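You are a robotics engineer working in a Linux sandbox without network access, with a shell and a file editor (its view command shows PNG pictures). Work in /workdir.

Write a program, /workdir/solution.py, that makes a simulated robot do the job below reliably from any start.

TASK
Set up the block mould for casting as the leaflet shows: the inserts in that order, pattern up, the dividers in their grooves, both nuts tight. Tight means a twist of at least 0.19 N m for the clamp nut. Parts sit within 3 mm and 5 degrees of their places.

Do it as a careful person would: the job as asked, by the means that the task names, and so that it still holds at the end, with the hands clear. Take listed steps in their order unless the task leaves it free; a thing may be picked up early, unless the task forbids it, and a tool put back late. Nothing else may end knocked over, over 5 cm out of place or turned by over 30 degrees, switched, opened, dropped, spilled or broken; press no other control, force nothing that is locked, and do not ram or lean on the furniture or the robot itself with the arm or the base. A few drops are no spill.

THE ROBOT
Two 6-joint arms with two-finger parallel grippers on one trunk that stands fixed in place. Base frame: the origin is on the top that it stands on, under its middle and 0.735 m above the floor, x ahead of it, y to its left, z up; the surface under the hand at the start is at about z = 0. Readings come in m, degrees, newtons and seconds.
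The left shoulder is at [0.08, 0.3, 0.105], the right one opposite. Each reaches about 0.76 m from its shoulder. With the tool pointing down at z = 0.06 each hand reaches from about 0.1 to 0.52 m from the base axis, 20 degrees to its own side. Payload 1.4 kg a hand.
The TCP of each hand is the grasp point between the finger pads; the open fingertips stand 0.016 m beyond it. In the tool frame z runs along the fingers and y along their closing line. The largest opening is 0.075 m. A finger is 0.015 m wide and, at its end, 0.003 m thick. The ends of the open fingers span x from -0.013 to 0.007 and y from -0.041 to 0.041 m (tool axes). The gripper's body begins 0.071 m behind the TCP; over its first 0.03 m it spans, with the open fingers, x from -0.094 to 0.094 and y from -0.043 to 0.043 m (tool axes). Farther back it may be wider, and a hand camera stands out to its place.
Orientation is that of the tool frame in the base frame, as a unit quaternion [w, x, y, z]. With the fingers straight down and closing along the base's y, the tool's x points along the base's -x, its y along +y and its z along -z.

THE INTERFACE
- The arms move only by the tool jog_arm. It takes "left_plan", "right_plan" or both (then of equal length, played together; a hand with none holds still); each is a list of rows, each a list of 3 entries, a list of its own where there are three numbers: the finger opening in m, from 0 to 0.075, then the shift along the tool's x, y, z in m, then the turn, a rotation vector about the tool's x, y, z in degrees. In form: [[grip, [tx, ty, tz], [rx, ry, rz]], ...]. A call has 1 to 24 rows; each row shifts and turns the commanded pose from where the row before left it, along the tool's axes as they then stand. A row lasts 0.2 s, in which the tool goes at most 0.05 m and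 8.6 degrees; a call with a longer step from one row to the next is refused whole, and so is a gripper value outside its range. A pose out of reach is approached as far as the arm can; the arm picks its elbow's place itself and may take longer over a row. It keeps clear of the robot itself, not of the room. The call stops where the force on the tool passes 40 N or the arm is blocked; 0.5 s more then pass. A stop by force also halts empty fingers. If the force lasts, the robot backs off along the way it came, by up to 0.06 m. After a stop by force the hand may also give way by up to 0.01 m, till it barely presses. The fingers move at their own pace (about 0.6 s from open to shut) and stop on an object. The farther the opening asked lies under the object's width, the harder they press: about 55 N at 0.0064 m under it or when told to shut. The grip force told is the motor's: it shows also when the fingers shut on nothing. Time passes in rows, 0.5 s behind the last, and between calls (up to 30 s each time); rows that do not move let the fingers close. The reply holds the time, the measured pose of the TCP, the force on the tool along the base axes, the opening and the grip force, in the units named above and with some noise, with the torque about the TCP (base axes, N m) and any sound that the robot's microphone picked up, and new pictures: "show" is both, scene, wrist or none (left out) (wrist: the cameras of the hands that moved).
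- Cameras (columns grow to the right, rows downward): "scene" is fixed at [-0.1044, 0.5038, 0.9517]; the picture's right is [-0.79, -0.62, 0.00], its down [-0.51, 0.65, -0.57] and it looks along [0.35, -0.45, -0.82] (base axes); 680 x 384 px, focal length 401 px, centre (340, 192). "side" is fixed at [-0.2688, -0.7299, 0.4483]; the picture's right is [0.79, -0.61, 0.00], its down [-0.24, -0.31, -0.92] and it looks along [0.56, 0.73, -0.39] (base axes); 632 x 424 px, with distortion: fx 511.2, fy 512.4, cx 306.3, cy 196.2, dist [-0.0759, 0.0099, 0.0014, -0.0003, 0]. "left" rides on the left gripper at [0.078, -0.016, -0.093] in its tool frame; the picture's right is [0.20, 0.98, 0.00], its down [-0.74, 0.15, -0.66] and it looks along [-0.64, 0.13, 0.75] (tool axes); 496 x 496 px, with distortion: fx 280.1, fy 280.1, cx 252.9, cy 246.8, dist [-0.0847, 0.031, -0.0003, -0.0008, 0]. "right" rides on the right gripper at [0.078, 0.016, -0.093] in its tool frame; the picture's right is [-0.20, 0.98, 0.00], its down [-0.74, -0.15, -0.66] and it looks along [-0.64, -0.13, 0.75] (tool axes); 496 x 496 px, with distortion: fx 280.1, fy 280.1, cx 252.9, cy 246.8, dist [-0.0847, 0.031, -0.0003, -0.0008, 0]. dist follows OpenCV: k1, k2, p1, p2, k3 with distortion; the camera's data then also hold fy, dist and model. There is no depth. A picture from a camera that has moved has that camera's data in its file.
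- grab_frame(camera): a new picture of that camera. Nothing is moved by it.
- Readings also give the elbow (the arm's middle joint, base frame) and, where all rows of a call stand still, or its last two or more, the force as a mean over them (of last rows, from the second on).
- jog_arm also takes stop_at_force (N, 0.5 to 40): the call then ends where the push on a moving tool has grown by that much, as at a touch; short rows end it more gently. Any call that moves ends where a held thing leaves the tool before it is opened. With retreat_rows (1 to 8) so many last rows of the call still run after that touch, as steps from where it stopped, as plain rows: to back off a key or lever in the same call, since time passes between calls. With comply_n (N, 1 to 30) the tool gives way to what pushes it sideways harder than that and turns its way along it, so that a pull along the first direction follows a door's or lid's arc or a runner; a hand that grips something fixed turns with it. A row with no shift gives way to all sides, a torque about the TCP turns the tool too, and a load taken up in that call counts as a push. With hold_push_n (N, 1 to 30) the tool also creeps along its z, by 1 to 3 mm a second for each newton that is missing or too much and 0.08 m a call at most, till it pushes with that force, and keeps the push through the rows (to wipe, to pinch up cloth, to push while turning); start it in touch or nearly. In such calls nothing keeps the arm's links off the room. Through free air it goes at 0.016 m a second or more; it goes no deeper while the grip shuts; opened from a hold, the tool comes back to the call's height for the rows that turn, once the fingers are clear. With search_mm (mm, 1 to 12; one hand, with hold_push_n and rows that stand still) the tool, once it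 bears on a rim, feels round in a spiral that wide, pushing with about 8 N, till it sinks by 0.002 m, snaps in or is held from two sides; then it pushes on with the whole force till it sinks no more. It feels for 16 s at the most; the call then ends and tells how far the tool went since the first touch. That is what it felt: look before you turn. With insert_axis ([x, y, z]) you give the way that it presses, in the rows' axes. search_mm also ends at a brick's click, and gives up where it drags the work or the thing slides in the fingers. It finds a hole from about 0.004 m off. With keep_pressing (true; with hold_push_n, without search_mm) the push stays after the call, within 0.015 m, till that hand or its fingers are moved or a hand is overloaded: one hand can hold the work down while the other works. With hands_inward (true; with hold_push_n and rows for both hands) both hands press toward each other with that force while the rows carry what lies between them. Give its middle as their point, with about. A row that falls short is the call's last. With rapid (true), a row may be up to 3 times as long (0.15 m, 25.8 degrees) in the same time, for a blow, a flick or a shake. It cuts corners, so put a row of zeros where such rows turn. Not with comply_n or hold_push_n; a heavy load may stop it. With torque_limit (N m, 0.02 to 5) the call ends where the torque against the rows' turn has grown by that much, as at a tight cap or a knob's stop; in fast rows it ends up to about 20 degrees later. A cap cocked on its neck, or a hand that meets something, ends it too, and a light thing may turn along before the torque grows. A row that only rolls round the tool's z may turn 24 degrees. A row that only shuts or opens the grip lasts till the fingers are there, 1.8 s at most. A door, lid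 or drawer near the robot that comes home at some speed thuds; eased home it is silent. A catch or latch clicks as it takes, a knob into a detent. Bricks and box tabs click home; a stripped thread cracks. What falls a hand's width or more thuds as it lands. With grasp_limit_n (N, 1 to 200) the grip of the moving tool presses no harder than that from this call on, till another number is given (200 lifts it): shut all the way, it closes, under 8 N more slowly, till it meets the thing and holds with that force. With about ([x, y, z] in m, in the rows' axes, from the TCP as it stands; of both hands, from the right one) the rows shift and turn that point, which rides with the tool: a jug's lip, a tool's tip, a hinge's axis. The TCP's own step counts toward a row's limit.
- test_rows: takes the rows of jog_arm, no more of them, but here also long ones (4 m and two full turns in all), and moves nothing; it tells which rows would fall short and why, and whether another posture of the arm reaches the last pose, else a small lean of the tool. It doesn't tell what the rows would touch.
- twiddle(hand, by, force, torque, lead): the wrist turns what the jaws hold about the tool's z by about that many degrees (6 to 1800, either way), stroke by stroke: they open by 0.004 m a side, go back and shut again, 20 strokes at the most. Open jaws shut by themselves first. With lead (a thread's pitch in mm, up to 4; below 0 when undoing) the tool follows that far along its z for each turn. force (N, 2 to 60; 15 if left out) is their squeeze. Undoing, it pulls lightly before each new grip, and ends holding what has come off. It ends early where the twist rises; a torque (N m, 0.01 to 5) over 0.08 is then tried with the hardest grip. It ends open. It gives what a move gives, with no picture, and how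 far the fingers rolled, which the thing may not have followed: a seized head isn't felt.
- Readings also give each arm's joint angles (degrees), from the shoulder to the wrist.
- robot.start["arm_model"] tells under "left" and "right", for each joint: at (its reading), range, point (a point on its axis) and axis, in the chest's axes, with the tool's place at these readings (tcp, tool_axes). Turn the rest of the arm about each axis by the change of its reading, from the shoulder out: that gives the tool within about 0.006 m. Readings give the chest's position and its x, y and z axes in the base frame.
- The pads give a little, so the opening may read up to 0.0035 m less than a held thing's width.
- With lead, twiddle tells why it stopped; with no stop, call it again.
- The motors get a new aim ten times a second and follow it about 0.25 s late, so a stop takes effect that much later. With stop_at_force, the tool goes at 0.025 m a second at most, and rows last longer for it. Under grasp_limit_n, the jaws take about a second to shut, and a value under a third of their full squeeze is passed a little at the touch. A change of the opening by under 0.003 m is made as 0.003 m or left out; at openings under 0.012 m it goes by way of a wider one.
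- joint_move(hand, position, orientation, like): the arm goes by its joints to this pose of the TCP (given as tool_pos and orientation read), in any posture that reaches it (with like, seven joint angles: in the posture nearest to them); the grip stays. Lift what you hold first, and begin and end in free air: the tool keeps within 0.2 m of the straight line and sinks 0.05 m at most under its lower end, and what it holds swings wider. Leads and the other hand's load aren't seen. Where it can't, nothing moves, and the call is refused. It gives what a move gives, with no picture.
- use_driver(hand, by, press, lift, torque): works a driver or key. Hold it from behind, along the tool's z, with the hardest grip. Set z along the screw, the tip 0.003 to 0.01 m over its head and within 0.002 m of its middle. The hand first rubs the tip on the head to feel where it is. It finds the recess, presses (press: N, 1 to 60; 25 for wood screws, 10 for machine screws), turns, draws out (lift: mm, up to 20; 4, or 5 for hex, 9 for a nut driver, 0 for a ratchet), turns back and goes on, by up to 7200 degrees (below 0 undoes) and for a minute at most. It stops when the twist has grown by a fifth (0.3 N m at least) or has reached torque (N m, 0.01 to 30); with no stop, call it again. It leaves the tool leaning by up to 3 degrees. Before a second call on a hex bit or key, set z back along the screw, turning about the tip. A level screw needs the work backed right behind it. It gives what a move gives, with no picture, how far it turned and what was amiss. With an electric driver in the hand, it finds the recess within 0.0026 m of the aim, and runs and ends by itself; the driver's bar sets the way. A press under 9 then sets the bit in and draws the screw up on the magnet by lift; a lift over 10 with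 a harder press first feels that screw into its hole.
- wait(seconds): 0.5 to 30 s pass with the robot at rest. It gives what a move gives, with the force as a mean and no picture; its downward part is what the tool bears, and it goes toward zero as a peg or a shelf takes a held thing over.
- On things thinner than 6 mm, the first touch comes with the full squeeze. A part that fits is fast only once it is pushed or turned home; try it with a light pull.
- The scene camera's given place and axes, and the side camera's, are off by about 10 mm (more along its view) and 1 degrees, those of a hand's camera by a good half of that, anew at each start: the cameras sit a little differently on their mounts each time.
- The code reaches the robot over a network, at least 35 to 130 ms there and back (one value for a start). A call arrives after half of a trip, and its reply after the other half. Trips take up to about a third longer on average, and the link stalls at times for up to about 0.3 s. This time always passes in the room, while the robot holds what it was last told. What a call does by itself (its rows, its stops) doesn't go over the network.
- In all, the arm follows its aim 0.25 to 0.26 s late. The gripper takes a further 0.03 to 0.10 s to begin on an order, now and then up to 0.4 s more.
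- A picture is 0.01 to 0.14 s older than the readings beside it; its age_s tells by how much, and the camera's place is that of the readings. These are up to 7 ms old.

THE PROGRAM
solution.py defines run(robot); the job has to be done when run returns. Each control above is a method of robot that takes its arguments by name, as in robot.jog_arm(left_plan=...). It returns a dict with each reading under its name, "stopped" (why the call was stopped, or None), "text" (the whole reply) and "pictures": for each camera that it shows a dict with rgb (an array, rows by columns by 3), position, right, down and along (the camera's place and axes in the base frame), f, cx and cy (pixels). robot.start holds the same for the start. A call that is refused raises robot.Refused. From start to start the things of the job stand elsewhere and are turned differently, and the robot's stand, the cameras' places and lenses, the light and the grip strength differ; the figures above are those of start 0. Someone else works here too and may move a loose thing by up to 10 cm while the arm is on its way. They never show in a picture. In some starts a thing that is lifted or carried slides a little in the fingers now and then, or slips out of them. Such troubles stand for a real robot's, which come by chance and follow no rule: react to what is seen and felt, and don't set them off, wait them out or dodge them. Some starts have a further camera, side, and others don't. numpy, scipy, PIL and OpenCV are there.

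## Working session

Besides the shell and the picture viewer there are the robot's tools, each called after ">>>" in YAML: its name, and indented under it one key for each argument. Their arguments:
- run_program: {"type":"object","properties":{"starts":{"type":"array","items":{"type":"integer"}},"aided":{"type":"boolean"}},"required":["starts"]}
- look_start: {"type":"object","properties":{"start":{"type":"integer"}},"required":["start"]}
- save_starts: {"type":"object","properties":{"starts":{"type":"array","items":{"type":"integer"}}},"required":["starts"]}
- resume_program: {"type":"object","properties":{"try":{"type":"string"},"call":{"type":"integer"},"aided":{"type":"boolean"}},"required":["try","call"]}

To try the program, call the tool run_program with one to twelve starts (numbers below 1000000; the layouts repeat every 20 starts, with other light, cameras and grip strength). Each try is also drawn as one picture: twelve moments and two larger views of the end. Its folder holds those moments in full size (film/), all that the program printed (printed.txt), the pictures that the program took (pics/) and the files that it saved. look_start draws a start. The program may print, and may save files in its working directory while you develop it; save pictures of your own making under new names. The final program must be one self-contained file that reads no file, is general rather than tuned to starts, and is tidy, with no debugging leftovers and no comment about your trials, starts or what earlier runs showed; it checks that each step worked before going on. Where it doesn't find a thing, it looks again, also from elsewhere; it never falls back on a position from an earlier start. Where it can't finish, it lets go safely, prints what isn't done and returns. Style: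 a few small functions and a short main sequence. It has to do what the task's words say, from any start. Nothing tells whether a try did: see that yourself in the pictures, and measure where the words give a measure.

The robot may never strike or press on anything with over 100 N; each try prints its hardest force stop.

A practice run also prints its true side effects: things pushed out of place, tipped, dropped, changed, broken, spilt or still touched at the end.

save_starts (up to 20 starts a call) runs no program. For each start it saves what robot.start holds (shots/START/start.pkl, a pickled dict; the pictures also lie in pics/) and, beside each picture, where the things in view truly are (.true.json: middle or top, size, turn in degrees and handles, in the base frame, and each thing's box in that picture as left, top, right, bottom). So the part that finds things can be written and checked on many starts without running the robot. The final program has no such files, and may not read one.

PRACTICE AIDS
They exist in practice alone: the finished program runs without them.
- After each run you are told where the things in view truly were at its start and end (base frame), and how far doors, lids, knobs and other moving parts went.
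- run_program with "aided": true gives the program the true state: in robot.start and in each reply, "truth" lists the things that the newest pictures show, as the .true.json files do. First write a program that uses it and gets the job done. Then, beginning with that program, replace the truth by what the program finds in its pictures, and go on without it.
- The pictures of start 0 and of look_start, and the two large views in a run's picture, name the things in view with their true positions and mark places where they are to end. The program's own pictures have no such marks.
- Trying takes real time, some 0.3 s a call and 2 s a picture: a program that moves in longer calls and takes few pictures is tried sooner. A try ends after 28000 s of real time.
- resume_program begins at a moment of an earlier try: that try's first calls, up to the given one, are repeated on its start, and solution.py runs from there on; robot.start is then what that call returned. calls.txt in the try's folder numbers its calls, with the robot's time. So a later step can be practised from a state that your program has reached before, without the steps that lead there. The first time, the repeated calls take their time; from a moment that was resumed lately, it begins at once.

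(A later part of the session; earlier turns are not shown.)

```bash
cd /workdir && cat src/h_act.py src/i_nut.py
```

```text
# ---------------------------------------------------------------- a part in the hand

THREAD_BEGINS = 6.5 * MM
DEPTHS = range(-16, 17, 4)
TIPS = np.array([[0, -0.02, 0.016], [0, 0.02, 0.016]])


class Hold:
    """A part between the fingers. The pads leave it free only to slide along them and to pivot."""

    def __init__(self, cell, arm, part, grasp):
        self.cell, self.arm, self.part, self.width, self.tries = cell, arm, part, part.kind.width(grasp), 0
        lean = np.degrees(np.arcsin(grasp[2, 1])) if abs(grasp[2, 1]) < 0.7 else 0
        self.grasp = grasp @ FINGERTIP @ turn("x", lean) @ inv(FINGERTIP)
        self.in_hand = self.squared(inv(arm.pose) @ part.pose)
        self.expected, self.origin = [self.in_hand], (arm.joints, self.in_hand)

    def squared(self, in_hand):
        return from_step(to_step(in_hand @ self.grasp) * [1, 0, 1, 0, 1, 0]) @ inv(self.grasp)

    @property
    def pose(self):
        self.part.pose = self.arm.pose @ self.in_hand
        return self.part.pose

    def hand_for(self, poses):
        return poses @ inv(self.in_hand)

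    @property
    def firm(self):
        return self.arm.grip == 0 and -4.5 * MM < self.arm.opening - self.width < 2 * MM

    def check(self, moved=True):
        if not self.firm:
            raise Trouble("the %s is not in the fingers" % self.part.kind.name)
        if not moved:
            raise Trouble("the arm was stopped")

    def look(self):
        self.part.pose = self.pose
        return self.cell.look(self.arm)

    def glance(self, touched=False):
        """Measures where the part is, in the hand and against the mould. That it has slid takes a clearly better fit."""
        arm, kind, squash, view = self.arm, self.part.kind, np.eye(4), self.look()
        if kind in INSERTS:
            closing = self.in_hand[1, :3]
            squash[:3, :3] += ((arm.opening + 0.7 * MM) / self.width - 1) * np.outer(closing, closing)
        starts = [(in_hand, 1.2, 4 if touched else 1.2) for in_hand in self.expected] + [(self.expected[-1], 5, 7)]
        fits = [measure(view, kind, arm.pose @ in_hand @ squash, spread(slide, 0.25, slide * 0.7, 0.3, pivot, 0.3),
                        self.cell.hiders(self.part), arm.pose @ PADS) for in_hand, slide, pivot in starts]
        best = np.argmax([fit * 0.9 ** index for index, (_, fit) in enumerate(fits)])
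        self.in_hand = inv(arm.pose) @ fits[best][0] @ inv(squash)
        if best or touched:
            self.expected[min(best, 1):] = [self.squared(self.in_hand)]
        self.pose  #dev
        DEV.log("   held fit %.2f %.2f" % (fits[best][1], fits[-1][1]), "v%d" % view.n, "b%d/%d" % (best, len(fits)), int(view.located), to_step(self.in_hand @ self.grasp) * U, DEV.true(self.part))  #dev
        return view

    def carry_to(self, pose):
        self.part.pose = self.pose
        travel(self.cell, self.arm, self.arm.reach(self.hand_for(pose)), self.part)
        self.check()

    def align(self, pose, tolerance, look):
        """Brings the part, by eye, to a pose in free air."""
        dots = self.part.kind.shape.dots
        for _ in range(4):
            if not look().located and not look().located:
                raise Trouble("the mould is not where it was")
            points, hand = carry(self.in_hand, dots[dots[:, 2] < MM]), self.hand_for(pose)
            miss = self.arm.miss(hand, points, 0.3)
            DEV.log("  off", to_step(inv(pose) @ self.pose) * U, miss * 1e3)  #dev
            if miss < 1.3 * tolerance:
                break
            if miss > 3 * MM:
                self.arm.glide(hand)
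            self.arm.settle(hand, points, tolerance, 2, 0.3)
            self.check()

    def height(self, target):
        return (inv(target) @ self.pose)[2, 3]

    def work_down(self, target, sway, until=0.0, slack=4 * MM, pushes=1):
        """Sways the part down till so many short pushes find it resting near a height. False where it sticks above that."""
        stuck = 0
        while stuck < 4:
            before = self.height(target)
            push = (6 + 3 * stuck) * MM
            ends = shift(z=np.array([before, before - push])) @ self.hand_for(target)
            self.check(self.arm.shimmy(ends, shift(z=before) @ target, sway * (1 + 0.4 * stuck), push / 7.5))
            after = self.height(target)
            DEV.log("   down", stuck, to_step(inv(target) @ self.pose) * U, self.arm.reply[self.arm.side + "_contact_force"])  #dev
            stuck = stuck + 1 if before - after < 2 * MM else 0
            if after < until - slack or stuck >= pushes and after < until + slack:
                return True
        return False

    def open_fingers(self, by):
        self.arm.relax()
        self.part.pose, self.cell.hold = self.pose, None
        self.arm.set_grip(self.width + by)

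    def let_go(self):
        self.open_fingers((5 if self.part.kind in INSERTS else 12) * MM)
        self.arm.rise(35 * MM)

    def tip_over(self):
        """Draws the fingers level off a rail that leans on one edge; the upper one pulls it onto its foot."""
        self.open_fingers(5 * MM)
        back = -self.arm.pose[:2, 2] / norm(self.arm.pose[:2, 2])
        self.arm.glide(*shift(*np.outer(back, [18 * MM, 36 * MM]), [-MM, 5 * MM]) @ self.arm.pose, step=2 * MM)
        self.arm.rise(35 * MM)

    def set_down(self, target):
        thin, over = self.width < 10 * MM, shift(z=22 * MM) @ target
        self.carry_to(over)
        self.arm.settle(self.hand_for(over), TIPS, (1 if thin else 4) * MM, 3, 0.3)
        self.work_down(target, spread(0, 1.2 * thin, 0, 0, 0, 0), until=-2 * MM)
        if self.part.kind is RAIL and self.width > RAIL.size[0] and tilt_of(target) < 45:
            self.tip_over()
        else:
            self.let_go()

    def put_back(self):
        self.set_down(self.arm.pose_at(self.origin[0]) @ self.origin[1])


def remeasure(cell, view, part, doubts):
    """A nut is also tried nearer and farther along the line of sight, where a search is most easily misled."""
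    kind, hiders = part.kind, cell.hiders(part)
    pose, fit = max((measure(view, kind, part.pose, doubt, hiders) for doubt in doubts), key=lambda entry: entry[1])
    if kind is not NUT:
        return pose, fit
    sight = (pose[:3, 3] - view.eye) / norm(pose[:3, 3] - view.eye)
    fits = [measure(view, kind, shift(*sight * depth * MM) @ pose, spread(0.8, 0.8, 0.8, 2, 2, 1), hiders) for depth in DEPTHS]
    unlikely = [0.002 * abs(depth) + 0.03 * max(0.0, cell.sunk(kind, pose) / MM - 4) for (pose, _), depth in zip(fits, DEPTHS)]
    return fits[np.argmax(np.subtract([fit for _, fit in fits], unlikely))]


def inspect(cell, arm, part, close):
    """Measures a part from above, or once more from close by. False if it lies quite otherwise than was thought."""
    kind, view, before = part.kind, cell.look(arm), part.pose
    tilt = 0.7 if kind.length > 0.055 else 5
    doubts = [spread(2, 2, 1.5, tilt / 2, tilt / 2, 1)] if close else [spread(s, s, 2.5, tilt, tilt, 2.5) for s in (3, 8)]
    pose, fit = remeasure(cell, view, part, doubts)
    rivals = [entry for entry in (by_colour(cell, view, kind) if kind.colours and not close else ())
              if kind.shape.at(entry[0]).distance(part.middle) < 12 * MM]
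    rival, rival_fit = max(rivals, key=lambda entry: entry[1], default=(None, 0))
    DEV.log("  %s v%d fit %.2f" % ("pick" if close else "inspect", view.n, fit), np.array([entry[1] for entry in rivals]), "tilt %.0f" % tilt_of(pose), (to_step(inv(part.pose) @ pose) * U).round(), DEV.true(Part(kind, pose)))  #dev
    if max(fit, rival_fit) < (0.35 if kind is NUT else 0.5):
        raise Trouble("the %s is not where it was" % kind.name)
    part.pose = pose
    if rivals:
        lead = merit(view, kind, rival, rival_fit, cell.hiders(part)) - merit(view, kind, pose, fit, cell.hiders(part))
        part.pose = rival if lead > (0 if tilt_of(rival) < tilt_of(pose) - 8 else 0.12) else pose
    return part.pose is pose and not turned_round(before, pose)


def pick(cell, arm, part, grasp):
    """Takes a part and lifts it. None if a close look calls for another grasp."""
    kind = part.kind

    def above(clearance):
        hand = part.pose @ grasp
        return shift(z=part.shape.dots[:, 2].max() + clearance - (hand @ FINGERTIP)[2, 3]) @ hand

    arm.grip, arm.fix = min(kind.width(grasp) + ROOM_TO_GRASP, WIDE_OPEN), np.eye(4)
    travel(cell, arm, arm.reach(above(26 * MM)))
    if not inspect(cell, arm, part, close=False):
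        return None
    arm.glide(above(8 * MM))
    arm.settle(above(8 * MM), TIPS, 4.5 * MM, 2)
    if not inspect(cell, arm, part, close=True):
        return None
    target = part.pose @ grasp
    if arm.miss(above(8 * MM), TIPS, 0) > 3 * MM:
        arm.glide(above(8 * MM))
    if arm.glide(target):
        arm.settle(target, TIPS, 1.8 * MM, 2)
    if 4 * MM < arm.miss(target, TIPS) < 8 * MM:
        arm.settle(target, TIPS, 3 * MM, 2)
    if arm.miss(target, TIPS) > 5 * MM:
        raise Trouble("the fingers met something")
    hold = cell.hold = Hold(cell, arm, part, grasp)
    arm.set_grip(0.0, grasp_limit_n=kind.squeeze)
    DEV.log("  closed %.1f" % (arm.opening * 1e3), arm.reply[arm.side + "_gripper_force"], to_step(hold.in_hand @ grasp) * U)  #dev
    hold.check()
    hold.check(arm.rise(25 * MM))
    hold.glance()
    return hold


# ---------------------------------------------------------------- seating the parts

NUDGES = shift(*np.transpose([(0, 0), (-1.7, 0), (0, -1.7), (0, 1.7), (1.7, 0), (-3, 0)]) * MM)  # the aims, try by try


def tipped(corner, x, y, z, about_x, about_y):
    """A part tipped about a bottom corner, so that this is lowest, and shifted; all in millimetres and degrees."""
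    pivot = shift(*np.multiply(corner, MM))
    return pivot @ shift(x * MM, y * MM, z * MM) @ turn("y", about_y) @ turn("x", -about_x) @ inv(pivot)


def seat_insert(hold, goal, target):
    """Dips one corner into the pocket, slides it against both walls and lays the insert flat."""
    stages = (-2, 9, 3.5), (-2, 0, 3.5), (4, -1, 3.5), (4, -3, 0), (1, -5 - hold.tries, 0)
    over, *way = (goal @ tipped((24.5, 24.5, 0), aside, aside, z, tilt, tilt) @ inv(goal) @ target for aside, z, tilt in stages)
    hold.align(over, 1.3 * MM, hold.glance)
    hold.check(hold.arm.glide(*hold.hand_for(np.array(way)), step=2 * MM))
    hold.glance(touched=True)
    return hold.height(target) < 2.2 * MM


def seat_on_posts(hold, goal, target):
    """Threads a rail or a bar on its stud and posts. A rail is kept outward, clear of the inserts."""
    sink, sway = hold.part.kind.sink, spread(1.3, 1.3, 0, 0, 0, 0.6)
    aim, outward = NUDGES[hold.tries] @ target, shift(2.5 * MM) @ turn("y", -1.2) if hold.part.kind is RAIL else SAME
    hold.align(shift(z=sink + 6 * MM) @ aim, 1 * MM, hold.glance)
    return hold.work_down(aim, sway, until=sink - 12 * MM) and hold.work_down(target @ outward, spread(0.7, 0.7, 0, 0, 0.4, 0.3))


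def seat_divider(hold, goal, target):
    """Dips the corner next to the camera between the rails, sways it into its groove and tips the other end in."""
    near = goal if (inv(goal) @ hold.hand_for(target))[0, 0] > 0 else goal @ HALF_TURN
    over, dipped, slid, level, sunk = (near @ tipped((30, 0, 0), x, 0, z, 0, tilt) @ inv(near) @ target
                                       for x, z, tilt in ((-7, 46, 9), (-5, 32, 9), (4, 32, 9), (3.5, 31, 0), (2, 26, 0)))
    hold.align(over, 1 * MM, hold.glance)
    corner, arm = near @ shift(30 * MM, 0, 40 * MM), hold.arm
    sway = spread(0, 2.3 + 0.6 * hold.tries, 0, 0, 0, 0)
    hold.check(arm.shimmy(hold.hand_for(np.array([over, dipped])), corner, sway, 1 * MM))
    DEV.log("   dipped", to_step(inv(dipped @ shift(30 * MM * np.sign((inv(near) @ target)[0, 0]))) @ hold.pose @ shift(30 * MM * np.sign((inv(near) @ target)[0, 0]))) * U, arm.reply[arm.side + "_contact_force"])  #dev
    hold.check(arm.shimmy(hold.hand_for(np.array([dipped, slid])), corner, sway, 0.4 * MM))
    DEV.log("   slid", to_step(inv(slid @ shift(30 * MM * np.sign((inv(near) @ target)[0, 0]))) @ hold.pose @ shift(30 * MM * np.sign((inv(near) @ target)[0, 0]))) * U, arm.reply[arm.side + "_contact_force"])  #dev
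    hold.check(arm.shimmy(hold.hand_for(np.array([slid, level, sunk])), corner, spread(0, 1, 0, 0, 0, 1.5 + 0.5 * hold.tries), 0.8 * MM))
    hold.glance(touched=True)
    DEV.log("  sunk", DEV.true(hold.part, target))  #dev
    return hold.height(target) < 36 * MM and hold.work_down(target, spread(0.5, 1, 0, 0, 0.5, 0.5))


def feel_stud(hold, target):
    """Sets the nut's rim on the stud to learn how far from the camera it is held. Returns the line of sight."""
    closing = hold.hand_for(target)[:3, 1]
    aside = shift(*6 * MM * closing) @ target
    hold.align(shift(z=NUT.sink + 6 * MM) @ aside, 1.3 * MM, hold.glance)
    hold.work_down(aside, np.zeros(6), until=10 * MM, slack=9 * MM, pushes=2)
    eye = hold.look().eye
    sight = (hold.pose @ NUT.middle)[:3, 3] - eye
    sight = (sight - closing * (sight @ closing)) / norm(sight)
    higher = NUT.sink - hold.height(target)
    farther = np.clip(higher * sight[2] / (sight[2] ** 2 + 0.1), -7 * MM, 7 * MM)
    hold.in_hand = inv(hold.arm.pose) @ shift(*farther * sight[:2], higher) @ hold.pose
    hold.pose; DEV.log("  felt %.1f %.1f" % (higher * 1e3, farther * 1e3), sight, DEV.true(hold.part))  #dev
    return sight


def seat_nut(hold, goal, target):
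    """Slips the nut over the end of its stud, as far as the thread begins."""
    sight = feel_stud(hold, target)[:2]
    aim = shift(*sight / norm(sight) * (0, -1.5, 1.5, 0, -3, 3)[hold.tries] * MM) @ target
    over = shift(z=NUT.sink + 4 * MM) @ aim
    hold.check(hold.arm.glide(shift(z=4 * MM) @ hold.arm.pose, hold.hand_for(over), step=3 * MM))
    hold.align(over, 0.8 * MM, hold.look)
    hold.work_down(aim, spread(0.8, 0.8, 0, 0, 0, 0), until=THREAD_BEGINS, slack=2.5 * MM)
    hold.look()
    hold.pose; DEV.log("  nut", to_step(inv(place_of(target)) @ hold.pose)[:3] * 1e3, DEV.true(hold.part), DEV.true(hold.part, target))  #dev
    return hold.height(target) < THREAD_BEGINS + 2.7 * MM and norm((hold.pose - target)[:2, 3]) < 4.5 * MM


def seat(hold, goal, target):
    kind = hold.part.kind
    method = {RAIL: seat_on_posts, BAR: seat_on_posts, DIVIDER: seat_divider, NUT: seat_nut}.get(kind, seat_insert)
    over = shift(z=kind.sink + 13 * MM) @ target
    hold.carry_to(over)
    for hold.tries in range(len(NUDGES)):
        if method(hold, goal, target):
            return hold.let_go()
        DEV.log("RETRY", kind.name, DEV.true(hold.part, target))  #dev
        hold.check(hold.arm.glide(hold.hand_for(over), step=5 * MM))
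        hold.glance(touched=True)
    raise Trouble("the %s does not go in" % kind.name)


def confirm(cell, arm, part, target, least=0.35):
    """Looks whether a part that was let go sits in its place."""
    kind, view, hiders = part.kind, cell.look(arm), cell.hiders(part)
    target = shift(z=THREAD_BEGINS) @ target if kind is NUT else target
    level, level_fit = measure(view, kind, target, spread(0.6, 0.6, 0.3, 0.05, 0.05, 0.4), hiders)
    part.pose, fit = measure(view, kind, target, spread(1, 1, 2 + kind.sink / MM / 8, 2, 2, 1), hiders)
    proud = carry(inv(target) @ part.pose, kind.shape.dots)[:, 2] - kind.shape.dots[:, 2]
    DEV.log("RESULT", kind.name, "v%d %.2f %.2f proud %.1f" % (view.n, level_fit, fit, proud.max() * 1e3), to_step(inv(target) @ part.pose) * U, DEV.true(part, target))  #dev
    if max(fit, level_fit) < least or turned_round(target, level):
        raise Trouble("the %s is not in its place" % kind.name)
    part.placed = proud.max() < (1.6 if kind in INSERTS else 7) * MM or level_fit > fit - 0.02
    if part.placed and not (kind is NUT and fit > level_fit + 0.05):
        part.pose = level if kind in (RAIL, BAR) else target


# ---------------------------------------------------------------- tightening a nut

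FIRM_TWIST, AMPLE_TWIST = 0.3, 0.48  # N m as read: the 0.19 that is asked for, the friction of the joints and a margin
NUT_OPENING = 38 * MM


def best_sweep(cell, nut, goal):
    """The arm and the longest row of hand poses, clockwise about the stud, that it reaches with room to spare."""
    sweeps, obstacles = [], cell.obstacles(nut)
    for arm, pitch in itertools.product(cell.arms, (0, 7, 14, 21, 28, 35)):
        yaws = yaw_of(goal[:2, 3] - arm.stand) + np.arange(88, -89, -8)
        hands = place_of(goal) @ grasps(yaws, [11.5], pitches=[pitch], point=PADS)[0]
        good = (strain(arm, hands, 25 * MM) < 1) & [gap(arm.body(NUT_OPENING), hand, obstacles) > MM for hand in hands]
        runs, count = ndimage.label(good)
        sweeps += [((runs == run).sum() - pitch / 5, arm, hands[runs == run]) for run in range(1, count + 1)]
    if not sweeps:
        raise Trouble("the nut is out of reach")
    return max(sweeps, key=lambda sweep: sweep[0])[1:]


def grip_nut(cell, arm, nut, goal, hand, squeeze):
    """Shuts the fingers on a nut on its stud; returns how high the nut stands above its seat."""
    nut.pose, _ = measure(cell.look(arm), NUT, nut.pose, spread(0.3, 0.3, 0.5, 0.1, 0.1, 0.1), cell.hiders(nut))
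    lift = shift(z=np.clip((inv(goal) @ nut.pose)[2, 3], 0, THREAD_BEGINS))
    nut.pose = lift @ goal
    if arm.miss(lift @ hand, TIPS) > 5 * MM:
        arm.glide(lift @ hand)
    arm.settle(lift @ hand, TIPS, 2.6 * MM, 2)
    arm.set_grip(0.0, grasp_limit_n=squeeze)
    if abs(arm.opening - NUT.size[0]) > 4.5 * MM:
        raise Trouble("the nut is not in the fingers")
    return lift


def wrench(arm, goal, sweep):
    """Turns the gripped nut in small steps till the twist is ample. Returns the twist that it kept up."""
    start, twists = arm.pose, []
    for angle in range(2, min(41, 8 * len(sweep) - 7), 2):
        arm.follow([arm.reach(goal @ turn("z", -angle) @ inv(goal) @ start) + arm.lag] * 2)
        twists.append(arm.reply[arm.side + "_moment"][2])
        if twists[-1] > AMPLE_TWIST:
            break
    DEV.log("   wrench", np.array(twists))  #dev
    return min(sorted(twists)[-3:]) if twists[-1] <= AMPLE_TWIST else twists[-1]


def tighten(cell, nut, goal):
    """Runs a nut down its thread stroke by stroke, and pulls it tight. The fingers may slip before the twist is ample."""
    arm, sweep = best_sweep(cell, nut, goal)
    DEV.log("SWEEP", arm.side, len(sweep), "pitch %.0f" % (180 - tilt_of(sweep[0])))  #dev
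    arm.grip, snug, twists = NUT_OPENING, False, []
    travel(cell, arm, arm.reach(shift(z=25 * MM) @ sweep[0]))
    for _ in range(14 + 500 // len(sweep)):
        lift = grip_nut(cell, arm, nut, goal, sweep[0], 200 if snug else 25)
        hands = lift @ sweep
        if snug:
            twists.append(wrench(arm, goal, sweep))
            snug = twists[-1] > FIRM_TWIST / 2
        elif lift[2, 3] > 3 * MM:
            snug = not arm.glide(*hands[2::2], step=30 * MM, torque_limit=0.2, rapid=True)
        else:
            snug = not arm.glide(*hands[1:], step=20 * MM, torque_limit=0.2)
        DEV.log("  stroke h %.1f" % (lift[2, 3] * 1e3), snug, "%.1f" % (arm.opening * 1e3), arm.reply["time_s"], DEV.true(nut))  #dev
        arm.relax()
        arm.set_grip(NUT_OPENING)
        if twists and twists[-1] > AMPLE_TWIST or len(twists) > 2 and min(twists[-3:]) > FIRM_TWIST:
            arm.rise(30 * MM)
            if lift[2, 3] < 3.5 * MM:
                return
            raise Trouble("the nut jams above the bar")
        reached = norm(to_step(inv(arm.pose) @ hands)[:, 3:], axis=1).argmin()
        arm.glide(*hands[:reached + 1:2][::-1], step=30 * MM, rapid=True)
    raise Trouble("the nut did not come tight")
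```

```bash
cd /workdir && cat t17.py && cat off.py && cat build.py && cat src/c_parts.py
```

```text
from off import *
run=sys.argv[1];R=load(run)
for n in sys.argv[3:]:
    r=R[int(n)];c=setup(r);v=located(c,r);kind=eval(sys.argv[2]);c.upset[kind.name]=np.eye(4);c.arms=[]
    t=time.time()
    print(n,[('%.2f'%f,'tilt %.0f'%tilt_of(p),DEV.true(Part(kind,p))) for p,f in by_colour(c,v,kind)],'%.1fs'%(time.time()-t))
from lib import *
import re
DEV.quiet=True
out=[]
DEV.log=lambda *a:out.append(' '.join(str(x) for x in a))
def setup(r,keep=True):
    c=Cell.__new__(Cell);c.plate=c.board=r['plate'];c.parts=[];c.doubted=[];c.stands=[];c.upset={};DEV.cell=c;DEV.truth=r['truth'];DEV.base=r['base']
    for k,p,pl in r['parts'] if keep else (): c.parts.append(Part(KINDS[k],p));c.parts[-1].placed=pl
    return c
def located(c,r):
    v=mkview(r)
    if look_up(v.inside, v.pixels(carry(c.plate, PLATE.dots))).mean() > 0.3:
        m=Match(v,c.fixture(),r['pose'],spread(3,3,3,1,1,1),c.loose())
        if m.share>.5 and m.count>80 and m.doubt[:3].max()<1.5*MM: v.move(inv(m.motion))
    return v
"""build.py [dev main file | final]"""
import sys,glob,re
arg=sys.argv[1] if len(sys.argv)>1 else None
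files=sorted(glob.glob('src/[a-y]_*.py'))
s=''.join(open(f).read() for f in files)
if arg=='final':
    s+=open('src/z_main.py').read()
    s=''.join(l for l in s.splitlines(True) if '#dev' not in l)
else:
    s+=open('src/z_main.py').read() if glob.glob('src/z_main.py') else ''
    s+='\n'+open('dev/devlog.py').read()
    if arg: s+='\n'+open(arg).read()
    s+='''
_run=run
def run(robot):
    robot=DEV.robot=Counter(robot)
    try: _run(robot)
    except Exception:
        import traceback;DEV.log(traceback.format_exc());print('EXC')
    finally: DEV.dump()
'''
open('solution.py','w').write(s)
compile(s,'solution.py','exec');print(len(s.splitlines()),'lines')


# ---------------------------------------------------------------- the mould's parts and the hand

POST_X, POST_Y, STUD_TOP = 38, 101, 59.5
POCKETS_Y, GROOVES_Y = (56, 0, -56), (84, 28, -28, -84)
RACK_X, RACK_Y = -70, (-215, -260, -305, -350)
PLATE_TOP, BOARD_TOP = 21.5 * MM, 9.5 * MM


def plate_shape():
    shape = box((-70, 70), (-125, 125), (-12, 0), 5) + line((-54, -125, 0), (-54, 125, 0), length=5)
    for y in POCKETS_Y:
        shape += rectangle((-25, 25), (y - 25, y + 25), 0, 4)
    for x, y in itertools.product((-POST_X, POST_X), (-POST_Y, 0, POST_Y)):
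        shape += drum(x, y, (0, 49 if y else 59), 3, 6)
    return shape


def insert_shape():
    return box((-24.5, 24.5), (-24.5, 24.5), (0, 17.8), 2)


def rail_shape():
    """The holes lie on the y axis; the grooves open toward -x."""
    outline = [(9, 113), (-13, 113)]
    for y in GROOVES_Y:
        outline += [(-13, y + 3.5), (-7.5, y + 3.5), (-7.5, y - 3.5), (-13, y - 3.5)]
    outline += [(-13, -113), (9, -113), (9, 113)]
    shape = box((-13, 9), (-113, 113), (0, 40)).bare()
    for z in (0, 40):
        shape += line(*[(x, y, z) for x, y in outline])
        shape += sum((circle(0, y, z, 3.7) for y in (-POST_Y, 0, POST_Y)), Shape())
    return sum((line((x, y, 0), (x, y, 40), length=4) for x, y in outline[1:] if x != -7.5), shape)


def bar_shape():
    holes = [circle(0, y, z, 3.7) for y in (-POST_Y, 0, POST_Y) for z in (0, 8)]
    return sum(holes, box((-12, 12), (-113, 113), (0, 8)))


def divider_shape():
    return box((-30, 30), (-3, 3), (0, 40), 2)


def nut_shape():
    rims = [circle(0, 0, z, radius) for z, radius in ((0, 8), (5, 13.1), (16, 13.1), (0, 3), (16, 3))]
    return sum(rims, drum(0, 0, (0, 5), 8) + drum(0, 0, (5, 16), 13.1))


def finger_shape():
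    """The finger on the +y side, its pad at y = 0."""
    levels = [(16, -6, 2.7), (-11, -31, 7.4), (-43, -62, 21), (-71, -94, 27)]
    corners = [[(x, y, z) for x in (4.5, far) for y in (0, thick)] for z, far, thick in levels]
    outline = line((4.5, 0, 16), (4.5, 2.7, 16), (4.5, 7.4, -10.8), (4.5, 17.9, -36), length=1.5)
    outline += line((-6, 0, 16), (-8.8, 0, 13), (-16.5, 0, 5), (-35.3, 1.1, -16), length=1.5)
    return outline + solid(sum(corners[:2], []), 5) + solid(sum(corners[1:], []), 10)


def fittings_shape():
    """The dividers' rack and the battens for the bars, which are fixed to the work board."""
    rack = [box((RACK_X - 25, RACK_X + 25), (y + side - 3, y + side + 3), (-12, 0), 4) for y in RACK_Y for side in (-7, 7)]
    battens = [box((25, 135), (y - 5, y + 5), (-12, -4), 5) for y in (-370, -230)]
    return sum(rack + battens, Shape()).bare()


PLATE, FITTINGS, FINGER = plate_shape(), fittings_shape(), finger_shape()
SLAB, STRIP = box((-160, 200), (-450, 450), (-21, -12), 10), box((-70, -54), (-125, 125), (-12, 0))
FINGERTIP, PADS = shift(-0.75 * MM, 0, 16 * MM), shift(-2.5 * MM, 0, 9 * MM)
PITCHES = (-30, -20, -10, 0, 7, 14, 21, 28, 35, 42)
MIRROR = np.diag([1.0, -1.0, 1.0, 1.0])
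PALM = box((-94, 12), (-60, 60), (-110, -69), 8).bare()
WRIST = box((-80, -8), (-36, 36), (-200, -110), 10).bare()
CAMERA_BODY = box((-20, 20), (-20, 20), (-25, 2), 5).bare()


def hand_shape(opening):
    finger = FINGER.at(shift(y=opening / 2))
    return PALM + finger + finger.at(MIRROR)


def grasps(yaws, heights, offsets=(0,), pitches=PITCHES, leans=(), point=FINGERTIP, frame=np.eye(4), penalty=0):
    """Hand poses in a part's frame with a point of the fingers at a height, and what speaks against each."""
    attitudes = [(pitch, 0) for pitch in pitches] + [(0, lean) for lean in leans]
    yaw, height, offset, pitch, lean = np.array([(*spot, *attitude) for spot in itertools.product(yaws, heights, offsets)
                                                 for attitude in attitudes]).T
    height = height + 5 * np.abs(np.sin(np.radians(pitch))) * (point is FINGERTIP)
    spots = frame @ shift(z=height * MM) @ turn("z", yaw) @ shift(offset * MM)
    awkward = np.abs(offset) / 30 + np.minimum(((pitch - 3) / 20) ** 2, 9) + np.abs(lean) * 0.7
    return spots @ hand_down(0, pitch) @ turn("x", lean) @ inv(point), awkward + penalty


def marks(spots, z):
    """For points in the holes and grooves of a top face: a point on the face before, the point, one behind."""
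    return np.array([[(x + aside, y + along, z) for along in (-6.5, inside, 6.5)]
                     for x, y in spots for aside in (-1, 1) for inside in (-2, 0, 2)]) * MM


class Kind:
    """A sort of loose part: its shape and colours, how it is held and how far it sinks in.

    It lies at one of its leans, after a fall also at one of its falls, and comes upright from one of its rightings.
    """

    def __init__(self, name, count, shape, colours, twins, holds, sink, squeeze=200, marks=None,
                 leans=(0,), falls=(), rightings=(0,)):
        self.name, self.count, self.shape, self.colours, self.twins = name, count, shape, colours, np.array(twins)
        self.grasps, self.awkward = map(np.concatenate, zip(*holds))
        self.sink, self.squeeze, self.marks, self.rightings = sink * MM, squeeze, marks, rightings
        self.middle, self.size = shift(*(shape.dots.min(0) + shape.dots.max(0)) / 2), np.ptp(shape.dots, axis=0)
        self.length = self.size.max()
        self.rests, self.falls = ([self.leaning(lean) for lean in angles] for angles in (leans, falls))

    def leaning(self, degrees):
        """The part on the floor, its middle over the origin, tipped about its long axis."""
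        pose = turn("x" if self.size[0] > self.size[1] + MM else "y", degrees) @ inv(self.middle)
        return shift(z=-carry(pose, self.shape.dots)[:, 2].min()) @ pose

    def width(self, grasp):
        return self.size[np.abs(grasp[:3, 1]).argmax()]


# Colours are polygons over log(red / green) and log(blue / green).
PINK = [(0.3, 0.3), (0.85, 0.3), (0.85, -0.05), (0.7, -0.25), (0.3, -0.03)]
GREEN = [(-1.2, -0.15), (-0.2, -0.15), (-0.12, -1.6), (-1.2, -1.6)]
BLUE = [(-1.2, 0.1), (-0.3, 0.1), (-0.25, 0.8), (-1.2, 0.8)]
BROWN = [(0.37, -0.3), (0.8, -0.4), (1.2, -0.9), (1.2, -1.9), (0.6, -1.9), (0.42, -0.8)]
RED = [(0.75, 0.0), (2.5, 0.2), (2.5, -0.9), (1.3, -0.8), (0.8, -0.3)]
GREY = [(-0.2, -0.2), (0.18, -0.2), (0.18, 0.25), (-0.2, 0.25)]
BRASS = [(-0.1, -0.3), (0.06, -0.33), (0.28, -0.68), (0.42, -1.1), (0.55, -1.9), (0.1, -1.9)]

TOO_AWKWARD = 6  # such a grasp will do to move a part, but not to seat it
SAME, HALF_TURN, QUARTERS, ALL_ROUND = np.eye(4), turn("z", 180), (0, 90, 180, 270), range(0, 360, 15)
ALONG, HOLES = (-60, -42, -14, 0, 14, 42, 60), [(0, y) for y in (-POST_Y, 0, POST_Y)]
DRAWN_BACK = (-42, -37, -32, -26, -14, 0)
SIDEWAYS = tuple(side + lean for side in (-90, 90) for lean in (-39, -32, -22, 0, 22, 32, 39))
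INSERTS = [Kind(name + " insert", 1, insert_shape(), colours, turn("z", QUARTERS), sink=4, squeeze=22,
                holds=[grasps(QUARTERS, [7]), grasps(QUARTERS, [9], (-14, 0, 7, 14), DRAWN_BACK, penalty=TOO_AWKWARD)])
           for name, colours in (("flower", PINK), ("pyramid", GREEN), ("ring", BLUE))]
RAIL = Kind("rail", 2, rail_shape(), BROWN, [SAME], sink=STUD_TOP, falls=(90, -90), rightings=(22, -22, 90, -90),
            holds=[grasps((90, 270), [21], ALONG, leans=(-20, -10, 10, 20), frame=shift(-2 * MM))]
            + [grasps((90, 270), [2.5], (-56, -28, 0, 28, 56), (-10, 0, 14, 28, 40), penalty=TOO_AWKWARD, frame=side)
               for side in shift(-2 * MM, 0, 20 * MM) @ turn("y", (90, -90))],
            marks=marks(HOLES + [(-10, y) for y in GROOVES_Y], 40))
DIVIDER = Kind("divider", 4, divider_shape(), None, [SAME, HALF_TURN], sink=40, falls=(90, 66), rightings=(0, 90, -90),
               holds=[grasps((0, 180), [27])]
               + [grasps((90, 270), (-1.5, 0), (-8, 0, 8), (-39, -35, 0, 38, 44), penalty=TOO_AWKWARD, frame=side)
                  for side in shift(z=20 * MM) @ turn("x", (90, -90))])
BAR = Kind("clamp bar", 2, bar_shape(), RED, [SAME, HALF_TURN], sink=STUD_TOP - 40,
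           holds=[grasps((90, 270), [1], ALONG, leans=(-10, 10))], marks=marks(HOLES, 8))
BAR.rests.append(shift(z=8 * MM) @ BAR.rests[0])
NUT = Kind("nut", 2, nut_shape(), BRASS, turn("z", ALL_ROUND), sink=STUD_TOP - 48,
           leans=(0, 44, 90), rightings=(0, 22, -22, 90),
           holds=[grasps(ALL_ROUND, [11.5], pitches=PITCHES + SIDEWAYS, point=PADS),
                  grasps(ALL_ROUND, [13], [-4], DRAWN_BACK, point=PADS, penalty=TOO_AWKWARD),
                  grasps(ALL_ROUND, (4, 18), pitches=SIDEWAYS, point=PADS, penalty=TOO_AWKWARD)])
KINDS = INSERTS + [RAIL, DIVIDER, BAR, NUT]
```

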